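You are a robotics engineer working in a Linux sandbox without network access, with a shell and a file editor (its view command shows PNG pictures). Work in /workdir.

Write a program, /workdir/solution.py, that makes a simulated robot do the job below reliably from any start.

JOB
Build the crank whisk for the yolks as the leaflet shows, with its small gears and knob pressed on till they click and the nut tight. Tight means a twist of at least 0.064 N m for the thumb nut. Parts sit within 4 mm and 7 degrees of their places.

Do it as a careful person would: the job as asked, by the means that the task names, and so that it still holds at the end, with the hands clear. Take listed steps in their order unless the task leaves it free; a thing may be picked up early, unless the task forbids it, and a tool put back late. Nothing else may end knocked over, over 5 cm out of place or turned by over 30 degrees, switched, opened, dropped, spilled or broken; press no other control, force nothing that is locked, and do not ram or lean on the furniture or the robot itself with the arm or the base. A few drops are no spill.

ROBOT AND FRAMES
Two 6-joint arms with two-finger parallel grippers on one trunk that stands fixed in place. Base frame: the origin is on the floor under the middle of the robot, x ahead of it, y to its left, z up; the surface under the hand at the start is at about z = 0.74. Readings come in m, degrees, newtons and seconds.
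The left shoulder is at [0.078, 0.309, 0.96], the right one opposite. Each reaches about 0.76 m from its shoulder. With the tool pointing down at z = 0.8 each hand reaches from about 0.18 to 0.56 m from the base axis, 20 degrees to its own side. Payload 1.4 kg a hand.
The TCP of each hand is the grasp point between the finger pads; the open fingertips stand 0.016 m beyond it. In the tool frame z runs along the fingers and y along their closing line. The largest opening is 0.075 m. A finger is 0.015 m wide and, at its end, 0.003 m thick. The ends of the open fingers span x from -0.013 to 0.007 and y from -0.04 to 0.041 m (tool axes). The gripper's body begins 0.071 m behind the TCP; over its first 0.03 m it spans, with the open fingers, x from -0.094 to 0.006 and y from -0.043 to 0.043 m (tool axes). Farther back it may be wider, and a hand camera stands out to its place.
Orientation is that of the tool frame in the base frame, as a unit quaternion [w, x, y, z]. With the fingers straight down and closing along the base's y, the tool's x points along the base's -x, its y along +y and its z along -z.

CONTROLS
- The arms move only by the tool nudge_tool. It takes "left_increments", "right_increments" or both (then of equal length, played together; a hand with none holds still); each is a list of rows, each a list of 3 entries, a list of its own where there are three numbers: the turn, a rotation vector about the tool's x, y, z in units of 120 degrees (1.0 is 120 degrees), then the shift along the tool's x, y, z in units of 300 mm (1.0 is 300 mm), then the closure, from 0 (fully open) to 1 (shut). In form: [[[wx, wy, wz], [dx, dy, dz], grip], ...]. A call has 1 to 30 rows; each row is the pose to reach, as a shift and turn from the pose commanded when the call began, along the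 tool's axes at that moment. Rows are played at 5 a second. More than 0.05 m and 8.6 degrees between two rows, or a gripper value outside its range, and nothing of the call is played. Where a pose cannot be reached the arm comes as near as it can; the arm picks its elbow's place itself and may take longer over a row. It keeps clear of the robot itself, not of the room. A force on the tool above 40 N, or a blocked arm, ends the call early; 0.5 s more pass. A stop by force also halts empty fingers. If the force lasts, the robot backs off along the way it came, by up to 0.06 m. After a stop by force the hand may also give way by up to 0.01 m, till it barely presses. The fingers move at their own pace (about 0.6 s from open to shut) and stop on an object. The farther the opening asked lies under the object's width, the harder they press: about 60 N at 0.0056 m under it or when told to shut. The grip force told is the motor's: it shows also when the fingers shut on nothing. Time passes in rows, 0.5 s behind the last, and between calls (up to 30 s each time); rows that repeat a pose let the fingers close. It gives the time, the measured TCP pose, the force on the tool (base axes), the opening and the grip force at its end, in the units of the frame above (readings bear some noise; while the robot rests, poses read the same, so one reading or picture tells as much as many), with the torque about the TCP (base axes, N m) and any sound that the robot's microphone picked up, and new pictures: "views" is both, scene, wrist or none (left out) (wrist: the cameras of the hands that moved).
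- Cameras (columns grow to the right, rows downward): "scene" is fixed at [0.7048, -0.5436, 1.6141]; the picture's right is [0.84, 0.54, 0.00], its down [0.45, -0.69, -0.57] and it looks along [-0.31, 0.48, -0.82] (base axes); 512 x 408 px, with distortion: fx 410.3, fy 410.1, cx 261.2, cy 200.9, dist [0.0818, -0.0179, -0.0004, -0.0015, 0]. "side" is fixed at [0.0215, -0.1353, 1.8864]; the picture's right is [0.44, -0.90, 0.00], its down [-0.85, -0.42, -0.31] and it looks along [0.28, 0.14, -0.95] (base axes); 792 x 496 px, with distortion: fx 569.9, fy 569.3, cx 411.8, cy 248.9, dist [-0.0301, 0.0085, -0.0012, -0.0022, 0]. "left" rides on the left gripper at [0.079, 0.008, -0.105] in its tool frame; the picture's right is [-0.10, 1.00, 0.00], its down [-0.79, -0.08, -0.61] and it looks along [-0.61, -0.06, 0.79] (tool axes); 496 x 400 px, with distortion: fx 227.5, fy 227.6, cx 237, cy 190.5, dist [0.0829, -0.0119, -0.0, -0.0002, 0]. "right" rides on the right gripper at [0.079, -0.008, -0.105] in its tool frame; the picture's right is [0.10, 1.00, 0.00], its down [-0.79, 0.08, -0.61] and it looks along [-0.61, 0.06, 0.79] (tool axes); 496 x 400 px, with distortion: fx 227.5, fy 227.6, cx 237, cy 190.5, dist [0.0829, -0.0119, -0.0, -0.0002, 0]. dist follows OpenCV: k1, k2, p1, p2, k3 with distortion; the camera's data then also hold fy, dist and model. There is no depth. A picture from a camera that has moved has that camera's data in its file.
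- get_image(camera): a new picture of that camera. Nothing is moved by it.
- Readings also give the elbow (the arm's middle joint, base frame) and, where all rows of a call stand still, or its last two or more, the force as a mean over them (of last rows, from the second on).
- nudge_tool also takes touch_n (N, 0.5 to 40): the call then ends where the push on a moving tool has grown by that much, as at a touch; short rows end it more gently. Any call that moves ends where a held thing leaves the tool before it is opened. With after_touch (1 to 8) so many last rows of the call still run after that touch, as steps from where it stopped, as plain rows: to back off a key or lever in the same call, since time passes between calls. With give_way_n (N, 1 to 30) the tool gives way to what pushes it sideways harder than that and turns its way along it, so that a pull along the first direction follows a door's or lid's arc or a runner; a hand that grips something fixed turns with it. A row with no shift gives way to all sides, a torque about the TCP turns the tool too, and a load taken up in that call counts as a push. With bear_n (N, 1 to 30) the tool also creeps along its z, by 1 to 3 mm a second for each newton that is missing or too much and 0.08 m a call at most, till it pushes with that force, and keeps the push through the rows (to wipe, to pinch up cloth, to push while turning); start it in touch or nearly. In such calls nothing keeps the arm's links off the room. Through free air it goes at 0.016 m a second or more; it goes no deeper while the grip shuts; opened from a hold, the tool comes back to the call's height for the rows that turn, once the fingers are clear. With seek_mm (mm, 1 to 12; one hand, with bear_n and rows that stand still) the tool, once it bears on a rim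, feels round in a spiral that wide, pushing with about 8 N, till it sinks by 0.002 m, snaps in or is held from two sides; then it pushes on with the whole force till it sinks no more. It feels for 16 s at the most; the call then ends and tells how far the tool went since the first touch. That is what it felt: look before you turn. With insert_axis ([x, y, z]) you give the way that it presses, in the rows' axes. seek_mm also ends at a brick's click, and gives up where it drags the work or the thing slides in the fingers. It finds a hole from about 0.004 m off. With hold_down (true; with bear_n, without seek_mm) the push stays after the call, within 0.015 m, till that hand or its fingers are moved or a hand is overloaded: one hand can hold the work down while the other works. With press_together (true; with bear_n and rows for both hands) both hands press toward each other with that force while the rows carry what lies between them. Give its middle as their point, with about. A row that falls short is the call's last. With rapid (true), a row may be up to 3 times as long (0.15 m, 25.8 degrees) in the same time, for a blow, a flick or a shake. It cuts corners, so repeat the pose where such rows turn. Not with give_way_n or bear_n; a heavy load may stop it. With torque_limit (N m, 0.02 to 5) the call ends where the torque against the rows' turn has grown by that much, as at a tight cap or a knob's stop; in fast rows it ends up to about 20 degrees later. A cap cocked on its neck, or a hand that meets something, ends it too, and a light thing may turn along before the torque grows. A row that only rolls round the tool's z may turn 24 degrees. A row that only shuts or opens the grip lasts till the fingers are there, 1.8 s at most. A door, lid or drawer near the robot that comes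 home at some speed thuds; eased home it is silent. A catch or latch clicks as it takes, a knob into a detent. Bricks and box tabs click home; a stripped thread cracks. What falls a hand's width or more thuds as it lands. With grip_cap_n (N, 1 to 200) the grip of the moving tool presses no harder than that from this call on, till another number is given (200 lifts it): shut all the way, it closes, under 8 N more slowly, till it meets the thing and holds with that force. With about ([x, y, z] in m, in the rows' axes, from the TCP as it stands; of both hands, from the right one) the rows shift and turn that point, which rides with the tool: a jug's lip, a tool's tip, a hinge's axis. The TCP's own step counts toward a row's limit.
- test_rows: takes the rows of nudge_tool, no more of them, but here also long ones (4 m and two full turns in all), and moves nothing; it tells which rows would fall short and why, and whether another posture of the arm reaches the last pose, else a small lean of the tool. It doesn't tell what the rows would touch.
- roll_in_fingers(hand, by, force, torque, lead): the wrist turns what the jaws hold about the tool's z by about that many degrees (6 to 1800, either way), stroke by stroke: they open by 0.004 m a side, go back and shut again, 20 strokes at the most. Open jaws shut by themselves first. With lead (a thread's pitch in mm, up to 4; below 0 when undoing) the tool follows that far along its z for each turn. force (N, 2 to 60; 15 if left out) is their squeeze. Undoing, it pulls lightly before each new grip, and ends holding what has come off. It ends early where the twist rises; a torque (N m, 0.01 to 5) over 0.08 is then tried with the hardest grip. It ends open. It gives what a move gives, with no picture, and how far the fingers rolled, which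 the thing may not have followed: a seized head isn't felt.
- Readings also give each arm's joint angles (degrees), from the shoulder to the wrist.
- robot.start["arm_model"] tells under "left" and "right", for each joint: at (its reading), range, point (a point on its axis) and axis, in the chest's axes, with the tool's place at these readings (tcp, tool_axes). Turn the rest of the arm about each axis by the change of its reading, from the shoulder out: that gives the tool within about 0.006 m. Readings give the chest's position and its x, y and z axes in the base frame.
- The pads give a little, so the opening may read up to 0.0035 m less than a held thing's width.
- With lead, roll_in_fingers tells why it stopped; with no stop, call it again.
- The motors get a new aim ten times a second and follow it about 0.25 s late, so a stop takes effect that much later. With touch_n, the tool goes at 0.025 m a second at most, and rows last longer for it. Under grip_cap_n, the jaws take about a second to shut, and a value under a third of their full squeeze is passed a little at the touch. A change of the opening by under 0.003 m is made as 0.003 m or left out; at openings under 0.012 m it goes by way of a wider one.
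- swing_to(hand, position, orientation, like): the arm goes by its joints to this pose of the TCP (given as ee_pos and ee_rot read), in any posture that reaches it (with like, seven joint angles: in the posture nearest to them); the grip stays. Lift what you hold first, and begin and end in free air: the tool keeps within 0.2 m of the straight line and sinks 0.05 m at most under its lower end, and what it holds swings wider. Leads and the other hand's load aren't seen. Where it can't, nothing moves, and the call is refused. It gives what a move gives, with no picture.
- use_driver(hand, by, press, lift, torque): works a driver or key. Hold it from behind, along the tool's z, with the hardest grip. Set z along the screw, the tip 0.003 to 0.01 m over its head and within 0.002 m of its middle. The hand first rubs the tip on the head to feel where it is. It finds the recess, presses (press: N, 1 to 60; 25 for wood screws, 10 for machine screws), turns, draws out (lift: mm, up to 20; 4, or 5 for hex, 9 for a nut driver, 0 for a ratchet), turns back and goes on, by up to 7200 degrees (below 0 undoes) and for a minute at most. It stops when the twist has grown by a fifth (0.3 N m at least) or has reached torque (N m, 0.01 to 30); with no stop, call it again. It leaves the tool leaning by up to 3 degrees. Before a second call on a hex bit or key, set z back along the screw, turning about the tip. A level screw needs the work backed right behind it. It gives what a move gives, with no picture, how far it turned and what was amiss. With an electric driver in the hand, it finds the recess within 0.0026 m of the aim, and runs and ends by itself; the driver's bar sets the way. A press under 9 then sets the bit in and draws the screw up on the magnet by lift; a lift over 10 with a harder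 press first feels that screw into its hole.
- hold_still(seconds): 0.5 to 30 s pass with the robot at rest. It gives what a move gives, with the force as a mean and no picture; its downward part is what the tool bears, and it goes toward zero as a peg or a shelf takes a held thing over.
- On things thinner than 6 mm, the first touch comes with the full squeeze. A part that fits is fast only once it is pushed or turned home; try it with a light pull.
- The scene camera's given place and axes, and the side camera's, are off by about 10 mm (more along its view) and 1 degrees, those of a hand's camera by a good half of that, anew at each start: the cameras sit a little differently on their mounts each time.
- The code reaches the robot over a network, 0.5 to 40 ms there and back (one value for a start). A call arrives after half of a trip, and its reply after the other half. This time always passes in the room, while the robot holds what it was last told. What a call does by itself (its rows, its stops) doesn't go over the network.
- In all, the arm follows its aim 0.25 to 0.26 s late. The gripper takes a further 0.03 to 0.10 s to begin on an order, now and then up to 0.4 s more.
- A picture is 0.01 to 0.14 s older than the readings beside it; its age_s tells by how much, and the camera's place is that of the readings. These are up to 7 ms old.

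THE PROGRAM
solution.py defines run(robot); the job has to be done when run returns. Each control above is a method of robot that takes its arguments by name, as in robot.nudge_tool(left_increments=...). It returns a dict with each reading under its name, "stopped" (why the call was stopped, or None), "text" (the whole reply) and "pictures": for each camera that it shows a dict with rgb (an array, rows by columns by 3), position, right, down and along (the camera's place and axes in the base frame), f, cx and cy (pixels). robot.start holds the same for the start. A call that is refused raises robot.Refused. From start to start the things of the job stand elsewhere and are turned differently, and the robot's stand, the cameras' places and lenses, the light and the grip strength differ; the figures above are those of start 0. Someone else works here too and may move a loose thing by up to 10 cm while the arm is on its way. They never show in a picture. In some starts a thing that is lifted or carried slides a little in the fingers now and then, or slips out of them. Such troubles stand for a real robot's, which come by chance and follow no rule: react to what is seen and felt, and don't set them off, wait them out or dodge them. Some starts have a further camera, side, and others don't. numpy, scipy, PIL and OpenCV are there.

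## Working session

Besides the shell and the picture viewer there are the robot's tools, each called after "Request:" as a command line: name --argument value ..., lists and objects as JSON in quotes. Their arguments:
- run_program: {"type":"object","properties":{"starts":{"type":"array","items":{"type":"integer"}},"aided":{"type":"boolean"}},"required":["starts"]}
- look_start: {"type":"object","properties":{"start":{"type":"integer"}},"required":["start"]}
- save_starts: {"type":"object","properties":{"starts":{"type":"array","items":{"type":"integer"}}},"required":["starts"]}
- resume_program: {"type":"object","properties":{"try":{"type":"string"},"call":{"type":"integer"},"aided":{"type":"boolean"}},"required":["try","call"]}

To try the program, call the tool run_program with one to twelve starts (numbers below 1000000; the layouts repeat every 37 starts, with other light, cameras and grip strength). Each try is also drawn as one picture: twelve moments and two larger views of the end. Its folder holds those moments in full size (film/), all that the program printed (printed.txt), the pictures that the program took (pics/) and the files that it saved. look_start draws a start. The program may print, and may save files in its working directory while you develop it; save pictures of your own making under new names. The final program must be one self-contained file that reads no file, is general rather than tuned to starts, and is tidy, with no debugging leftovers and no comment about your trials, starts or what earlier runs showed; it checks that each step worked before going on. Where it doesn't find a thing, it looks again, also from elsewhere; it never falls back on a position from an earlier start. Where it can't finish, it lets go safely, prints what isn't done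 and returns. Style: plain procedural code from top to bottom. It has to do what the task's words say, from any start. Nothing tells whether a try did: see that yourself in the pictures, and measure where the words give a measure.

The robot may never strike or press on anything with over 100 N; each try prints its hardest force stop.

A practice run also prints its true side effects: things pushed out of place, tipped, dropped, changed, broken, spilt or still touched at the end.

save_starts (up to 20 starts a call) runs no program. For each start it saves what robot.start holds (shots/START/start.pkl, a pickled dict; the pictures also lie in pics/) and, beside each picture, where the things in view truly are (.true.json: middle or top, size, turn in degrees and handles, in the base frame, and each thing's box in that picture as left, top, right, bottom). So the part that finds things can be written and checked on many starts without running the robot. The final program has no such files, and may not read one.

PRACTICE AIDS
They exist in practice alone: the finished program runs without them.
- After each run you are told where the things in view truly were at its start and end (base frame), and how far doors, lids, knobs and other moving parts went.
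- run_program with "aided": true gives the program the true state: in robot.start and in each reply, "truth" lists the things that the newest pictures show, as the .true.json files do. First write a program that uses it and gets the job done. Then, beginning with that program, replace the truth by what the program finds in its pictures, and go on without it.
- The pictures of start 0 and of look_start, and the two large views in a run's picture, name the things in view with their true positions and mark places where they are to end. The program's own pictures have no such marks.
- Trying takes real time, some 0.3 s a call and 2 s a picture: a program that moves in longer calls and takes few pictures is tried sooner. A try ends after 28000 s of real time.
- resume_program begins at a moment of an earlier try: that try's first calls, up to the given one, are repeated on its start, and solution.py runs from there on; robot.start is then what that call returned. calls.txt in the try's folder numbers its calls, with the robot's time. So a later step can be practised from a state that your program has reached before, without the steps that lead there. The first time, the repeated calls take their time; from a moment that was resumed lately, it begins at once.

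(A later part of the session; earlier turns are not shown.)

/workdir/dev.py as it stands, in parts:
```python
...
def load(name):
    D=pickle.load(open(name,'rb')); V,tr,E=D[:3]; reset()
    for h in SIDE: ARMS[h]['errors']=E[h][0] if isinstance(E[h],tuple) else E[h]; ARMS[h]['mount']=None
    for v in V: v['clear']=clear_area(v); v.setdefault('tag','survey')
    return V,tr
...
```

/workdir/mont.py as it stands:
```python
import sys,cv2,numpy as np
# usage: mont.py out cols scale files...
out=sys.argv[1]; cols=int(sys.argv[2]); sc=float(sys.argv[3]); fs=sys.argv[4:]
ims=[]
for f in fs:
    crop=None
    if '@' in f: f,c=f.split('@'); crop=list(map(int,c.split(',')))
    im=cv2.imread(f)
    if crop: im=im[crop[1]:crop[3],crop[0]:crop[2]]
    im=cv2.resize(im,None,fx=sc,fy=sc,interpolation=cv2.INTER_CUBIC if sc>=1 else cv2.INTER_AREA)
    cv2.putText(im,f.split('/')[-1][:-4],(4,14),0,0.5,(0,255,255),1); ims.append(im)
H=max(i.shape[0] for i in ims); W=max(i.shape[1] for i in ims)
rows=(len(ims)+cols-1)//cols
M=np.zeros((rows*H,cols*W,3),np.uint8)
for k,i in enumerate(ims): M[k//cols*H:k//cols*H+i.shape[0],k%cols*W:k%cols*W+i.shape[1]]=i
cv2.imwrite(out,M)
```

```bash
cd /workdir; cat src/l_nut.py src/k_fit.py
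```

```text
def spun(start, degrees, turned=0.0):
    """A tool pose on the nut, turned clockwise round it, and lowered as far as the nut sinks when it is turned so far."""
    R, axis = yaw_turn(-degrees), place(start, NUT_FOOT)
    return frame(R, axis - R @ axis - UP * PITCH * min(turned, THREAD) / 360) @ start


def free_arc(hand, start, nut):
    """How many degrees back and on the tool can turn round the nut."""
    ends = []
    for way in (-1, 1):
        poses = np.array([spun(start, way * angle, turned) for angle in range(5, 225, 5) for turned in (0, THREAD)])
        q = joints_for(hand, poses)
        free = (joint_margin(q) > 1) & (np.abs(q[:, 5]) < JOINT_HIGH[5] - 0.05) & (body_room(hand, q) > 0.01)
        free &= ball_room(*arm_balls(hand, q), obstacles(), 0.01) > 0.005
        free &= hand_room(poses, HAND_BALLS, obstacles(nut)) > 0.005
        ends.append(way * 5 * (np.cumprod(free).sum() // 2))
    return ends


def nut_grip(nut, foot):
    """The hand and the tool pose for the longest strokes round a nut whose foot is at some place, and their arc."""
    options = []
    for hand in SIDE:
        for lean in (0, 6, -6, 12, -12, 20, -20):
            turns = np.array([tool_turn(yaw, lean) for yaw in range(0, 360, 10)])
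            poses = frame(turns, foot - turns @ NUT_FOOT)
            costs = with_leeway(pose_costs(hand, poses, opening("nut"), 0.025, obstacles(nut)), 2)
            if np.isfinite(costs).any():
                first, last = free_arc(hand, poses[costs.argmin()], nut)
                merit = np.log(last - first + 1) - abs(lean) / 14 + 0.3 * WORLD["failures"] * WORLD["random"].random()
                options += [(merit, hand, poses[costs.argmin()], first, last)] * int(last - first >= 40)
    if not options:
        raise Trouble("there is no room to turn the nut")
    note("nut grip", [(o[1][0], round(angle_between(o[2][:3, 2], -UP)), o[3], o[4], round(o[0], 2)) for o in options])  #dev
    return max(options, key=lambda option: option[0])[1:]


def twist_felt(hand):
    """The torque against a clockwise turn, as a mean over some readings."""
    twists = []
    for _ in range(4):
        take_readings(WORLD["robot"].hold_still(seconds=0.5), hand)
        twists.append(ARMS[hand]["twist"])
    return np.mean(twists)


def angle_of(hand, start, near):
    """How many degrees the tool has turned clockwise from a pose, given about how many it is."""
    return near + wrap(heading(start[:2, 1]) - heading(tool(hand)[:2, 1]) - near)


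def tighten(hand, start, angles, turned, enough):
    """Bear down hard, so that the lid keeps still, and twist on through some angles till the torque is enough.
    True if it got so. The twist is then taken off, without turning the nut back."""
    for angle in angles:
        press(hand, [spun(start, angle, turned)], NUT_FOOT, 2.5 * NUT_PUSH)
        twist = twist_felt(hand)
        note("  tighten", angle, angle_of(hand, start, angle), twist, enough, nut_truth())  #dev
        if twist > enough:
            break
    press(hand, [spun(start, angle_of(hand, start, angle), turned)], NUT_FOOT, 2.5 * NUT_PUSH)
    return twist > enough


def release_nut(hand, pose):
    press(hand, [pose], NUT_FOOT, 0)
    set_grip(hand, grip_for(opening("nut")), grip_cap_n=200)


def grip_nut(hand, pose):
    """Take the nut where it sits on its stud, softly at first."""
    width = HANDLING["nut"]["width"] / 1000
    settle(hand, pose, 0.0008)
    shut_on(hand, width, grip_cap_n=15)
    set_grip(hand, 1.0, grip_cap_n=200)
    note("  grip nut", 1000 * (tool(hand) - pose)[:3, 3], 1000 * ARMS[hand]["gap"])  #dev
    if abs(ARMS[hand]["gap"] - width) > 0.004 or np.linalg.norm((tool(hand) - pose)[:3, 3]) > 0.007:
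        raise Trouble("the nut is not between the fingers")


def run_down(hand, nut, start, first, last):
    """Turn the nut stroke by stroke, pushing down to keep the whisk still. True once it is tight: it has met
    its stop, with NUT_TWIST more torque than it took while it ran freely."""
    arm, angle, stops, running = ARMS[hand], 0.0, 0, [0.035]
    for strokes in range(200):
        turned = nut["turned"]
        if turned > THREAD + 1080 or last - first < 20:
            break
        if angle > last - 4 or not strokes:
            release_nut(hand, spun(start, angle, turned))
            drive(hand, joints_for(hand, np.array([spun(start, a, turned) for a in np.r_[angle:first:-6, first]])), free=False)
            angle = first = angle_of(hand, start, (angle + first) / 2) + 3 if arm["barred"] else first
            grip_nut(hand, spun(start, angle, turned))
        press(hand, [spun(start, angle, turned)], NUT_FOOT, NUT_PUSH)
        step = np.clip((THREAD - 30 - turned) / 24, 1, 6)
        turns = step * np.arange(1, 1 + np.clip((last - angle + 2) // step, 1, 24))
        poses = np.array([spun(start, angle + t, turned + t) for t in turns])
        way = joints_for(hand, poses)
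        push = np.array([push_lead(hand, q, place(M, NUT_FOOT), NUT_PUSH) for q, M in zip(way, poses)])
        stopped = drive(hand, way, push, free=False, rest=0, torque_limit=0.1)["stopped"]
        reached, tight = angle + turns[-1], False
        note("  turn", round(turned), round(angle), round(angle_of(hand, start, reached)), arm["twist"], round(1000 * (tool(hand) - start)[2, 3], 1), stopped, nut_truth())  #dev
        if arm["barred"] and not stopped:
            reached = last = angle_of(hand, start, reached)
        elif stopped or THREAD - 5 < turned + turns[-1] < THREAD + 60:
            stops += 1
            reached = angle_of(hand, start, reached)
            angles = np.arange(reached, max(min(reached + 9, last + 2), reached + 2.5), 0.6)
            enough = np.mean(running) + max(NUT_TWIST - 0.01 * max(stops - 7, 0), 0.075)
            tight = tighten(hand, start, angles, turned + reached - angle, enough)
            reached = angle_of(hand, start, reached)
        elif turned + turns[-1] < THREAD - 90:
            stops, running = 0, running + [arm["twist"]]
        angle, nut["turned"] = reached, turned + reached - angle
        if tight:
            note("  screwed", nut["turned"], arm["twist"], nut_truth())  #dev
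            return True
    return False


def nut_height(nut, lid):
    """How far the nut is seen to sit over the end of its thread."""
    if not any(sight_part(nut, lid) for _ in range(3)):
        raise Lost("the nut is not to be seen on its stud")
    return (inverse(lid["pose"]) @ nut["pose"])[2, 3] - 0.0675


def screw_down():
    """Screw the nut tight from wherever it sits on its stud."""
    nut, lid = built("nut")[0], built("lid")[0]
    turned = THREAD - 360 * nut_height(nut, lid) / PITCH
    if abs(nut.setdefault("turned", 0.0) - turned) > 720:
        nut["turned"] = np.clip(turned, 0, THREAD - 60)
    hand, start, first, last = nut_grip(nut, place(lid["pose"], in_mm(*POST, 67.5)[:3, 3]) + UP * PITCH * THREAD / 360)
    if not (park(OTHER[hand]) or park(hand) and park(OTHER[hand])):
        raise Trouble("the other arm cannot make way")
    set_grip(hand, grip_for(opening("nut")))
    go_to(hand, shifted(start, UP * 0.025))
    if not lower(hand, spun(start, 0, nut["turned"]), (0.012, 0)):
        raise Trouble("the fingers do not get round the nut")
    try:
        tight = run_down(hand, nut, start, first, last)
    finally:
        release_nut(hand, spun(start, angle_of(hand, start, (first + last) / 2), nut["turned"]))
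        nut["pose"] = lid["pose"] @ in_mm(*POST, 67.5 + 1000 * PITCH * max(THREAD - nut["turned"], 0) / 360)
        lift(hand, 0.04)
    if not tight or nut_height(nut, lid) > 0.002:
        raise Trouble("the nut is not tight")


def push_lead(hand, q, point, force):
    """How far the motors must aim beyond a posture to push down at a point with some force."""
    return -force * jacobian(hand, q, point)[2] / STIFFNESS


def press(hand, poses, point, force):
    """Pass some tool poses while the push at a point of the tool goes over to a new force."""
    arm = ARMS[hand]
    postures = joints_for(hand, np.array(poses))
    aims = np.array([q + arm["sag"] + load_lead(hand, q) + push_lead(hand, q, place(pose, point), force)
                     for q, pose in zip(postures, poses)])
    ramp = np.linspace(arm["aim"], aims[0], max(3, row_count(hand, arm["aim"], aims[0], 0.012)) + 1)[1:]
    return play_rows(hand, np.r_[ramp, aims], [arm["grip"]] * (len(ramp) + len(aims)))


def sink(hand, goal, height, rest):
    """Lower the tool in short steps from a height over a pose, till it is at rest or sticks. Returns its height."""
    target = height
    while height > rest + 0.002 and target > max(height - 0.008, rest - 0.005):
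        target -= 0.004
        if move(hand, shifted(goal, UP * target), 0.002, free=False)["stopped"]:
            raise Trouble(f"the {hand} hand was stopped: {WORLD['reply']['stopped']}")
        height = tool(hand)[2, 3] - goal[2, 3]
    note("  sink", 1000 * target, 1000 * height, 1000 * (tool(hand) - goal)[:2, 3])  #dev
    return height


def insert(hand, base, seat, spread):
    """Lower the held part into its seat. Where it meets the rim, it is tried round about, spread far off;
    where it jams, it is rocked. Returns how many mm it stays too high."""
    arm, goal = ARMS[hand], seat_goal(hand, base, seat)
    spec, foot = HANDLING[arm["held"]["kind"]], arm["hold"][:3, 3]
    entry, rest = spec["entry"] / 1000, spec["rest"] / 1000
    height = sink(hand, goal, entry + 0.004, rest)
    for angle in (0, 120, 240, 60, 180, 300):
        if height < entry - 0.003:
            break
        aside = shifted(goal, yaw_turn(angle) @ (spread, 0, 0))
        settle(hand, shifted(aside, UP * (height + 0.003)), 0.001)
        height = sink(hand, aside, height + 0.003, max(rest, entry - 0.008))
        if height < entry - 0.003:
            goal = aside
            height = sink(hand, goal, height, rest)
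    for force in (3, 4, 6):
        if height > rest + 0.002:
            ring = [shifted(goal, yaw_turn(angle) @ (0.001 * force, 0, height)) for angle in range(0, 720, 60)]
            press(hand, ring + [shifted(goal, UP * height)] * 2, foot, force)
            height = sink(hand, goal, tool(hand)[2, 3] - goal[2, 3], rest)
    press(hand, [shifted(goal, UP * max(min(height, rest + 0.01), rest))], foot, 3)
    press(hand, [shifted(goal, UP * (tool(hand) - goal)[2, 3])], foot, 0.5)
    sight_seat(hand, base, 1)
    note("insert", "error", seat_error(arm["held"], base, seat))  #dev
    return seat_error(arm["held"], base, seat)[1] - spec["rest"]


def click_home(hand, point, most=36):
    """Push down ever harder at a point of the tool, up to some force, till a click is heard.
    False if the push meets nothing."""
    here, borne = tool(hand), True
    if arms_apart(hand, ARMS[hand]["q"]) < 0.07:
        park(OTHER[hand])
    for force in (8, 13, 17, 21, 25, 29, 33, 36):
        if force > most or WORLD["clicked"] or press(hand, [here] * 2, point, force)["stopped"] or ARMS[hand]["barred"]:
            break
        note("  press", force, 1000 * (tool(hand) - here)[:3, 3])  #dev
        borne = force > 8 or (tool(hand) - here)[2, 3] > -0.008
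        if not borne or np.linalg.norm((tool(hand) - here)[:2, 3]) > 0.012:
            break
    press(hand, [here], point, 0)
    return borne


def tip_poses(point):
    """Tool poses, more or less upright, with the tips of the shut fingers at a point."""
    turns = np.array([tool_turn(yaw, lean) for lean in (0, 10, 20, 35) for yaw in range(0, 360, 15)])
    return frame(turns, point - turns @ TIP)


def handiest(goals, *but):
    """The hand and the index of the tool pose that is best reached with shut fingers, the more upright the better."""
    costs = np.array([pose_costs(hand, goals, 0.0, 0.03, obstacles(*but)) for hand in SIDE]) + 40 * (1 + goals[:, 2, 2])
    if np.isinf(costs).all():
        raise Trouble("no finger can reach the place to push")
    hand, index = np.unravel_index(costs.argmin(), costs.shape)
    return list(SIDE)[hand], index


def tamp(thing):
    """Press a part home from above, with the tips of shut fingers."""
    goals = tip_poses(place(thing["pose"], UP * SKINS[thing["kind"]][:, 2].max()))
    hand, best = handiest(goals, thing)
    set_grip(hand, 1.0)
    go_to(hand, shifted(goals[best], UP * 0.03))
    settle(hand, shifted(goals[best], UP * 0.005))
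    lower(hand, goals[best], (0, -0.002), 0.002)
    click_home(hand, TIP)
    lift(hand, 0.04)


def twist_of(kind):
    """How many degrees the crank or the cover stands turned on the lid, or the lid on the bowl, from the way it belongs."""
    bowl, lid, crank, cover = (built(name)[0] for name in ("bowl", "lid", "crank", "cover"))
    views = close_views(lid, 45)
    if sight_base(lid, views) < 0.4 or kind == "crank" and min(sight_crank(views), sight_crank(views)) < 0.6:
        raise Lost("the whisk is not where it was")
    if kind == "crank":
        note("crank twist", heading((inverse(lid["pose"]) @ crank["pose"])[:2, 0]) - CRANK_TURN, nut_truth(True))  #dev
        snap("crank twist", views, [("crank", crank["pose"]), ("lid", lid["pose"])])  #dev
        return wrap(heading((inverse(lid["pose"]) @ crank["pose"])[:2, 0]) - CRANK_TURN)
    thing, views = (cover, views) if kind == "cover" else (bowl, close_views(bowl, 15))
    covers = covers_near(thing["pose"][:3, 3], thing)
    for _ in range(2):
        thing["pose"] = track_pose(SHAPES[thing["kind"]], thing["pose"], views, [1.5, 1.5, 0.4, 0.02, 0.02, 6], covers)
    twist = heading((inverse(lid["pose"]) @ thing["pose"])[:2, 0])
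    note(kind, "twist", twist if kind == "cover" else -twist, shown(thing["kind"], thing["pose"], views, covers), nut_truth(True))  #dev
    snap("twist", views, [(thing["kind"], thing["pose"]), ("lid", lid["pose"])])  #dev
    return twist if kind == "cover" else -twist


def square(kind, levers, half_width, tolerance):
    """Push the crank, the cover or the lid back where it has crept round, with shut fingers. levers are places on it,
    just under the top of a handle of some half width."""
    bowl, thing, balls = built("bowl")[0], built(kind)[0], hand_balls(0.0)
    reach, short, meant = np.linalg.norm(levers[0][:2]), 0.0, None
    for _ in range(14):
        twist = twist_of(kind)
        if abs(twist) < tolerance:
            return
        if meant == 0:
            short, tolerance = (short + twist if short * twist >= 0 else 0.0), min(tolerance + 0.8, max(tolerance, 6))
        meant = twist - np.clip(twist, -22, 22)
        squared = thing["pose"] @ frame(yaw_turn(meant - twist))
        way = np.sign(twist) * squared[:3, :3] @ unit(np.cross(levers[0], UP))
        ends = np.concatenate([tip_poses(place(squared, lever)) for lever in levers])
        for M in ends:
            centres = place(M, balls[:, :3]) - place(M, TIP)
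            M[:3, 3] -= way * (half_width + (centres @ way + balls[:, 3])[centres[:, 2] < 0.0105].max())
        ends = ends[hand_room(ends, balls, obstacles(thing, *built("knob"))) > 0.001]
        begins = shifted(ends, -way * (0.008 + 1.05 * reach * np.radians(abs(twist - meant))))
        hand, best = handiest(begins)
        set_grip(hand, 1.0)
        go_to(hand, shifted(begins[best], UP * 0.03))
        if lower(hand, begins[best], (0.015, 0)):
            move(hand, shifted(ends[best], way * min(0.001 + reach * np.radians(abs(short)), 0.008)), 0.001, free=False)
            note("  push", hand, 1000 * (tool(hand) - ends[best])[:3, 3] @ way, short)  #dev
            move(hand, between(ends[best], begins[best], 0.5), 0.002, free=False)
            unmoved = bowl["pose"]
            move_whisk(thing, squared)
            bowl["pose"] = unmoved
        lift(hand, 0.04)
    raise Trouble(f"the {kind} stands turned")
```

```bash
cd /workdir; W=230 ./L 043_start100 1560 | head -64
```

```text
== 043_start100
[1561 640s] sink -1.5 6.747 [2.07 2.9 ]
[1571 640s] sink -2.253 6.562 [2.99 2.76]
[1585 640s] sink -2.438 6.662 [1.83 2.06]
[1601 640s] sink -6.338 5.643 [0.16 -0.57]
[1611 640s] sink -3.357 6.985 [2.36 2.94]
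[1625 640s] sink -2.015 6.436 [2. 3.38]
[1637 640s] sink -2.564 6.752 [1.87 2.28]
[1643 641s] sink -1.776 7.266 [2.83 0.96]
[1649 641s] sink -2.056 6.865 [2.52 1.26]
[1655 641s] sink -2.671 6.798 [2.82 1.14]
[1661 644s] base lid 0.822 [0.53 0.92 -0.05] [[-0.6, -0.1, 1.1], [0.0, -0.6, -1.1]]
[1661 645s] hold nut 0.787 [-0.29 0.09 0.68 -0.11 1.08 0.08]
[1661 645s] insert error [6.19 5.66 0.67 0. ]
[1661 645s] TROUBLE the nut does not go into its seat ['attempt', 'fit_part', 'place_part']
[1673 645s] put nut [-0.09 0.25 0.94] gap 24.8
[1683 647s] inspect nut [1.05, 0.93] trust 1.045 moved [1.84 1.65 -0.9 ] tilt 0.016
[1691 648s] inspect knob [1.12, 1.13] trust 1.127 moved [1.29 0.65 -0.09] tilt 82.326
[1699 649s] inspect nut [1.14, 1.14] trust 1.14 moved [0.04 0.37 -0.03] tilt 0.008
[1699 653s] plan nut right direct 3.312 cost 3.312 lean 36 take 0.704 own 2.021 
[1707 653s] in sight 0.775
[1707 653s] hover nut 0.904 [0.51 -0.05 0.96]
[1720 653s] gripped nut gap 23.2 51.1 off [0.77 0.15 2.02]
[1728 657s] base lid 0.864 [-0.52 0.1 -0.22] [[0.2, -0.3, 0.2], [0.1, -1.1, -1.1]]
[1728 657s] hold nut 0.861 [-0.32 0. -4.32 -0.05 -4.17 0.51]
[1728 657s] room [10.36 4.18] [8.95] 104.597
[1742 657s] CHECKPOINT over nut
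[1752 661s] base lid 0.849 [0.05 -0.34 0.22] [[0.6, 0.8, 0.7], [0.3, -0.7, -1.4]]
[1752 661s] hold nut 0.799 [1.3 -0.51 -0.27 1.3 -0.18 2.19]
[1752 661s] change [-0.49 -0.93 -0.42 0.18 -0.05 -2.76]
[1762 664s] base lid 0.8 [-0.72 0.47 -0.24] [[-0.1, -0.3, 0.8], [0.1, -0.3, -0.7]]
[1762 665s] hold nut 0.873 [-0.45 0.25 0.21 0.62 0.27 -0.39]
[1762 665s] change [0.86 0.06 0.03 -0.68 -0.39 0.24]
[1776 665s] sink -1.5 7.576 [-0.72 1.24]
[1790 665s] sink -1.424 7.627 [-2.84 0.67]
[1804 665s] sink -1.373 7.732 [-1.93 1.79]
[1818 665s] sink -1.268 7.127 [-0.58 -1.44]
[1832 665s] sink -1.873 7.037 [-2.36 -1.38]
[1846 666s] sink -1.963 7.232 [-0.9 -0.6]
[1860 666s] sink -1.768 7.19 [-0.99 -0.5 ]
[1866 666s] sink -5.754 2.63 [-2.76 -4.86]
[1868 666s] sink 1.649 1.649 [-3.37 -7.5 ]
[1874 669s] base lid 0.837 [-0.44 -0.95 -1.12] [[0.2, -0.5, 0.2], [-0.2, -2.3, -1.4]]
[1874 669s] hold nut 0.796 [-0.97 0.65 0.47 0.1 0.88 -0.06]
[1874 669s] insert error [1.01 0.8 0.47 0. ]
[1881 670s] BARRED right [-13. 23. -48. -1. -0. -27.] 0.06 0.503 right hand would fall short: row 4, 5, 6, 7, 8, 9, 10, 11, 12, 13, 14, 15 (row 4: joint 4 at its end (1 is at the shoulder); short by 0.027 m and 5.0 
[1883 670s] BARRED right [-12. 32. -67. 8. -0. -26.] 0.034 0.501 right hand would fall short: row 1, 2, 3, 4, 5, 6, 7, 8, 9, 10, 11 (row 1: joint 4 at its end (1 is at the shoulder); short by 0.025 m and 3.0 degrees
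[1887 670s] BARRED right [-12. 32. -67. 8. -0. -26.] 0.034 0.502 right hand would fall short: row 1, 2, 3, 4, 5, 6, 7, 8, 9, 10, 11 (row 1: joint 4 at its end (1 is at the shoulder); short by 0.026 m and 3.0 degrees
[1889 670s] BARRED right [-12. 32. -67. 8. -0. -26.] 0.034 0.502 right hand would fall short: row 1, 2, 3, 4, 5, 6, 7, 8, 9, 10, 11 (row 1: joint 4 at its end (1 is at the shoulder); short by 0.025 m and 3.0 degrees
[1896 673s] base lid 0.802 [-1.19 -2.14 0.25] [[-0.2, 0.3, -1.2], [0.5, -0.4, -0.7]]
[1896 673s] sight nut 1.069 [-1.3 25.66 74.07]
[1896 674s] check nut True [1.46 0.57 0.09 0. ]
[1896 674s] CHECKPOINT before knob
[1904 677s] base lid 0.696 [-0.46 0.25 0.28] [[0.1, -0.2, -0.3], [0.7, -0.7, -0.7]]
[1904 677s] sight nut 1.138 [-1.14 26.04 73.67]
[1904 678s] nut grip [('l', 0, -20, 210, 5.44), ('l', 6, -110, 115, 4.99), ('l', 6, -5, 55, 3.68), ('l', 12, -105, 110, 4.52), ('l', 12, -5, 40, 2.97), ('l', 20, -100, 105, 3.9), ('l', 20, -35, 5, 2.29)]
[1905 678s] BARRED right [-12. 32. -67. 8. -0. -26.] 0.034 0.387 right hand would fall short: row 1, 2, 3, 4, 5, 6, 7, 8, 9, 10, 11 (row 1: joint 4 at its end (1 is at the shoulder); short by 0.025 m and 3.0 degrees
[1907 678s] BARRED right [-12. 32. -67. 8. -0. -26.] 0.034 0.387 right hand would fall short: row 1, 2, 3, 4, 5, 6, 7, 8, 9, 10, 11 (row 1: joint 4 at its end (1 is at the shoulder); short by 0.025 m and 3.0 degrees
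[1913 678s] BARRED right [-12. 32. -67. 8. -0. -26.] 0.034 0.502 right hand would fall short: row 1, 2, 3, 4, 5, 6, 7, 8, 9, 10, 11 (row 1: joint 4 at its end (1 is at the shoulder); short by 0.025 m and 3.0 degrees
[1915 678s] BARRED right [-12. 32. -67. 8. -0. -26.] 0.034 0.502 right hand would fall short: row 1, 2, 3, 4, 5, 6, 7, 8, 9, 10, 11 (row 1: joint 4 at its end (1 is at the shoulder); short by 0.025 m and 3.0 degrees
[1916 678s] TROUBLE the other arm cannot make way ['attempt', 'screw_down']
[1924 681s] base lid 0.901 [0.26 -1.02 -0.55] [[0.2, 0.6, -0.8], [0.4, -0.8, -0.4]]
[1924 681s] sight nut 1.086 [-1.11 25.29 73.91]
[1924 681s] nut grip [('l', 0, -20, 210, 5.69), ('l', 6, -110, 115, 5.18), ('l', 6, -5, 55, 3.78), ('l', 12, -105, 110, 4.75), ('l', 12, -5, 40, 3.11), ('l', 20, -100, 105, 4.11), ('l', 20, -35, 5, 2.29)]
```

```bash
cd /workdir; W=200 ./L 043_start100 1330 | head -42; ls runs/043_start100/*nut*.jpg | tr '\n' ' '; python3 - <<'EOF'
import pickle,numpy as np,glob
for c in sorted(int(f.split('_')[-1][:-4]) for f in glob.glob('/workdir/runs/043_start100/ck_*.pkl'))[-5:]:
    W,A,T=pickle.load(open(f'/workdir/runs/043_start100/ck_{c}.pkl','rb'))
    for h in A: print(c,h,np.degrees(A[h]['q']).round(1),np.degrees(A[h]['aim']-A[h]['q']).round(1),np.degrees(A[h]['sag']).round(1))
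EOF
```

```text
== 043_start100
[1332 613s] base lid 0.787 [-0.54 -0.19 0.16] [[-0.1, 0.0, -0.2], [-0.4, -0.5, 0.5]]
[1332 613s] hold crank 1.257 [-0.07 -0.72 0.21 0.11 0.46 0.23]
[1332 613s] change [-0.15 -0.03 -0.16 0.45 0.08 -0.41]
[1350 613s] sink 0.0 -0.089 [0. -0.59]
[1356 616s] base lid 0.764 [-0.2 0.04 0.08] [[-0.1, -0.1, -0.0], [0.3, -1.6, 0.8]]
[1356 616s] hold crank 1.164 [0.3 0.09 0.03 0.16 -0.02 -0.1 ]
[1356 616s] insert error [0.4 -0.4 0.3 -0.18]
[1370 620s] base lid 0.905 [-0.43 -0.39 0.13] [[1.3, 0.8, -0.5], [-0.9, -1.0, -0.4]]
[1370 620s] sight crank 1.26 [0.13 25.15 51.31]
[1370 620s] check crank True [0.2 -0.19 0.21 -0.21]
[1370 620s] CHECKPOINT before nut
[1378 621s] inspect nut [0.85, 0.87] trust 0.865 moved [-2.04 -0.66 2.59] tilt 1.628
[1378 623s] plan nut right direct 2.792 cost 2.792 lean 36 take 0.707 own 1.517 
[1382 624s] in sight 1.0
[1382 624s] hover nut 1.085 [1.16 -0.08 -0.05]
[1391 624s] gripped nut gap 25.1 50.0 off [0.39 -0.05 -0.26]
[1405 627s] base lid 0.808 [0.64 2.01 -0.31] [[0.2, -0.8, 0.6], [-0.3, -0.8, -1.2]]
[1405 628s] hold nut 0.85 [2.52 0.71 -0.82 1.01 -0.98 0.53]
[1405 628s] room [23.85 20.72] [7.81] 0.694
[1415 628s] CHECKPOINT over nut
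[1425 631s] base lid 0.823 [-0.25 -0.45 0.35] [[0.3, -0.1, 0.9], [0.1, -1.2, -1.3]]
[1425 631s] hold nut 0.813 [0.52 -0.18 0.07 0.13 0.27 -0.09]
[1425 631s] change [0.13 0.04 -0.32 -0.32 0.05 -0.35]
[1439 632s] sink -1.5 6.661 [1.7 2.21]
[1451 632s] sink -2.339 6.548 [2.52 1.96]
[1465 632s] sink -2.452 6.513 [2.1 2.99]
[1477 632s] sink -2.487 6.635 [2.99 1.93]
[1489 632s] sink -2.365 6.597 [1.86 2.62]
[1503 632s] sink -2.403 6.726 [2. 2.17]
[1515 632s] sink -2.274 6.48 [1.69 2.69]
[1521 632s] sink -1.894 6.307 [2.19 2.48]
[1527 632s] sink -2.1 6.473 [2.3 2.4]
[1533 632s] sink -2.495 6.711 [1.49 1.99]
[1539 635s] base lid 0.769 [-0.16 0.25 -0.37] [[0.3, -0.6, 0.5], [0.2, -0.2, -0.8]]
[1539 636s] hold nut 0.815 [-0.39 0.14 -0.21 -0.3 0.4 0.22]
[1539 636s] insert error [5.96 5.43 0.54 0. ]
[1549 639s] base lid 0.798 [0.03 -0.68 0.32] [[0.1, 1.0, 0.5], [0.4, -1.0, -1.0]]
[1549 640s] hold nut 0.773 [0.68 -0.7 -0.22 -0.01 0.2 0.01]
[1549 640s] change [0.05 -0.29 -0.21 -0.15 0.14 -0.32]
[1561 640s] sink -1.5 6.747 [2.07 2.9 ]
[1571 640s] sink -2.253 6.562 [2.99 2.76]
runs/043_start100/s1135_inspectnut.jpg runs/043_start100/s1378_inspectnut.jpg runs/043_start100/s1382_hovernut.jpg runs/043_start100/s1405_seatnut.jpg runs/043_start100/s1425_seatnut.jpg runs/043_start100/s1539_seatnut.jpg runs/043_start100/s1549_seatnut.jpg runs/043_start100/s1661_seatnut.jpg runs/043_start100/s1683_inspectnut.jpg runs/043_start100/s1699_inspectnut.jpg runs/043_start100/s1707_hovernut.jpg runs/043_start100/s1728_seatnut.jpg runs/043_start100/s1752_seatnut.jpg runs/043_start100/s1762_seatnut.jpg runs/043_start100/s1874_seatnut.jpg runs/043_start100/s1896_checknut.jpg runs/043_start100/s1904_checknut.jpg runs/043_start100/s1924_checknut.jpg runs/043_start100/s1944_checknut.jpg runs/043_start100/s1964_checknut.jpg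 runs/043_start100/s1984_checknut.jpg runs/043_start100/s2002_checknut.jpg runs/043_start100/s2022_checknut.jpg runs/043_start100/s2042_checknut.jpg runs/043_start100/s2060_checknut.jpg runs/043_start100/s2078_checknut.jpg runs/043_start100/s2096_checknut.jpg runs/043_start100/s2116_checknut.jpg 1326 left [-21.4  28.6  -6.2 -31.2 -16.9 -59.9] [ 0.2  0.3 -0.  -0.2 -0.4 -0.2] [ 0.1  0.1 -0.3  0.1 -0.2 -0.1]
1326 right [  73.1    9.8   41.1 -109.7  -48.   -87.5] [ 0.4  0.9  0.6 -1.7 -0.4 -0. ] [-0.   0.4  0.5 -1.4  0.2  0.2]
1370 left [-61.   24.2  35.5 -80.9  61.3 -59.4] [-0.1  0.4  0.4 -0.7  0.3 -0.2] [ 0.   0.1  0.1 -0.2 -0.1 -0. ]
1370 right [-40.7 -19.6  14.6 -17.4   0.3 -39.2] [ 0.5 -0.3  0.7 -0.9  0.1 -0.5] [ 0.3  0.2  0.7 -1.2  0.1 -0.2]
1415 left [  -2.5  -37.1   71.8  -77.6  -31.3 -105.4] [-0.5  0.2  0.3 -0.7  0.2 -0. ] [-0.3  0.4  0.1 -0.4  0.2  0.2]
1415 right [ 49.3  54.2 -46.7 -41.   -2.1   4.3] [-0.3  1.2 -1.9  0.2 -0.   0.4] [-0.2  1.3 -1.7  0.3  0.1  0.2]
1742 left [  16.7   14.3   54.1 -106.9  -57.6   71.9] [-0.3  0.7 -0.1 -0.2 -0.5 -0. ] [-0.2  0.3 -0.1  0.1 -0.2 -0. ]
1742 right [ 49.6  62.9 -64.6 -29.   -2.9   4.4] [ -0.3   7.5 -14.5   6.6   0.3   0.4] [ -0.2   9.4 -18.7   8.8   0.1   0.2]
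1896 left [-23.9   2.9  25.1 -46.9  18.7  85.1] [-0.2  0.3 -0.4  0.5  0.3  0.2] [-0.2  0.2 -0.3  0.3  0.   0.2]
1896 right [ -9.7  24.1 -47.6  -2.8  -0.3 -24.6] [ 0.2  1.3 -2.4  1.5  0.1 -0.3] [ -0.2  21.8 -45.1  22.5   0.3   0.1]
```

```bash
cd /workdir; python3 mont.py tmp/a.png 1 1.3 runs/043_start100/s1425_seatnut.jpg runs/043_start100/s1539_seatnut.jpg runs/043_start100/s1762_seatnut.jpg runs/043_start100/s1874_seatnut.jpg; for d in runs/04[03]_*; do echo $d $(awk '/over nut/{f=1} /insert error/{if(f){print;exit}} f&&/sink/{print}' $d/log.txt | sed 's/^\[[^]]*\] *//; s/  */ /g' | head -3 | tr '\n' ';'); done
```

```text
runs/040_start74 sink -1.5 0.871 [ 0.89 -0.08];insert error [0.34 0.84 0.45 0. ];
runs/040_start75 sink -1.5 0.373 [ 0.13 -0.14];insert error [1.02 0.58 0.24 0. ];
runs/040_start77 sink -1.5 -1.285 [ 0.52 -1.03];insert error [1. 0.55 0.77 0. ];
runs/040_start78
runs/040_start79 sink -5.5 5.131 [2.11 3.67];sink -3.869 5.097 [2.66 1.41];sink -3.903 5.067 [2.44 2.8 ];
runs/040_start91 sink -1.5 0.171 [0.72 0.48];insert error [0.48 0.22 0.19 0. ];
runs/040_start92 sink -1.5 -0.557 [-0.18 -0.34];insert error [ 0.48 -0.16 0.29 0. ];
runs/040_start93 sink -1.5 0.149 [1. 0.3];insert error [ 0.92 -0. 0.22 0. ];
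runs/040_start95 sink -1.5 0.23 [1.39 0.87];insert error [0.7 0.22 0.5 0. ];
runs/040_start97 sink -1.5 -0.015 [ 0.5 -0.09];insert error [0.75 0.08 0.41 0. ];
runs/043_start100 sink -1.5 6.661 [1.7 2.21];sink -2.339 6.548 [2.52 1.96];sink -2.452 6.513 [2.1 2.99];
runs/043_start101 sink -1.5 -0.319 [ 0.39 -0.56];insert error [0.96 0.15 0.41 0. ];
runs/043_start102 sink -1.5 0.361 [0.78 0.72];insert error [1.27 0.43 0.34 0. ];
runs/043_start103 sink -1.5 1.758 [0.68 1.37];insert error [ 1.25 -2.44 1.73 0. ];
runs/043_start104 sink -5.5 4.835 [ 2.22 -0.24];sink -4.165 4.707 [ 0.56 -0.71];sink -4.293 4.802 [1.16 0.1 ];
runs/043_start105 sink -1.5 0.333 [ 0.17 -0.8 ];insert error [0.66 0.22 0.69 0. ];
runs/043_start106 sink -1.5 0.083 [ 0.51 -0.84];insert error [ 1.06 -0.17 0.22 0. ];
runs/043_start107 sink -1.5 0.426 [0.79 0.71];insert error [ 0.84 -0. 0.73 0. ];
runs/043_start110 sink -1.5 1.294 [0.9 0.17];insert error [0.87 0.64 0.12 0. ];
runs/043_start98 sink -1.5 1.538 [ 0.98 -0.19];insert error [0.5 0.49 0.63 0. ];
runs/043_start99 sink -5.5 1.759 [ 0.36 -0.39];insert error [0.17 0.12 1.24 0. ];
```

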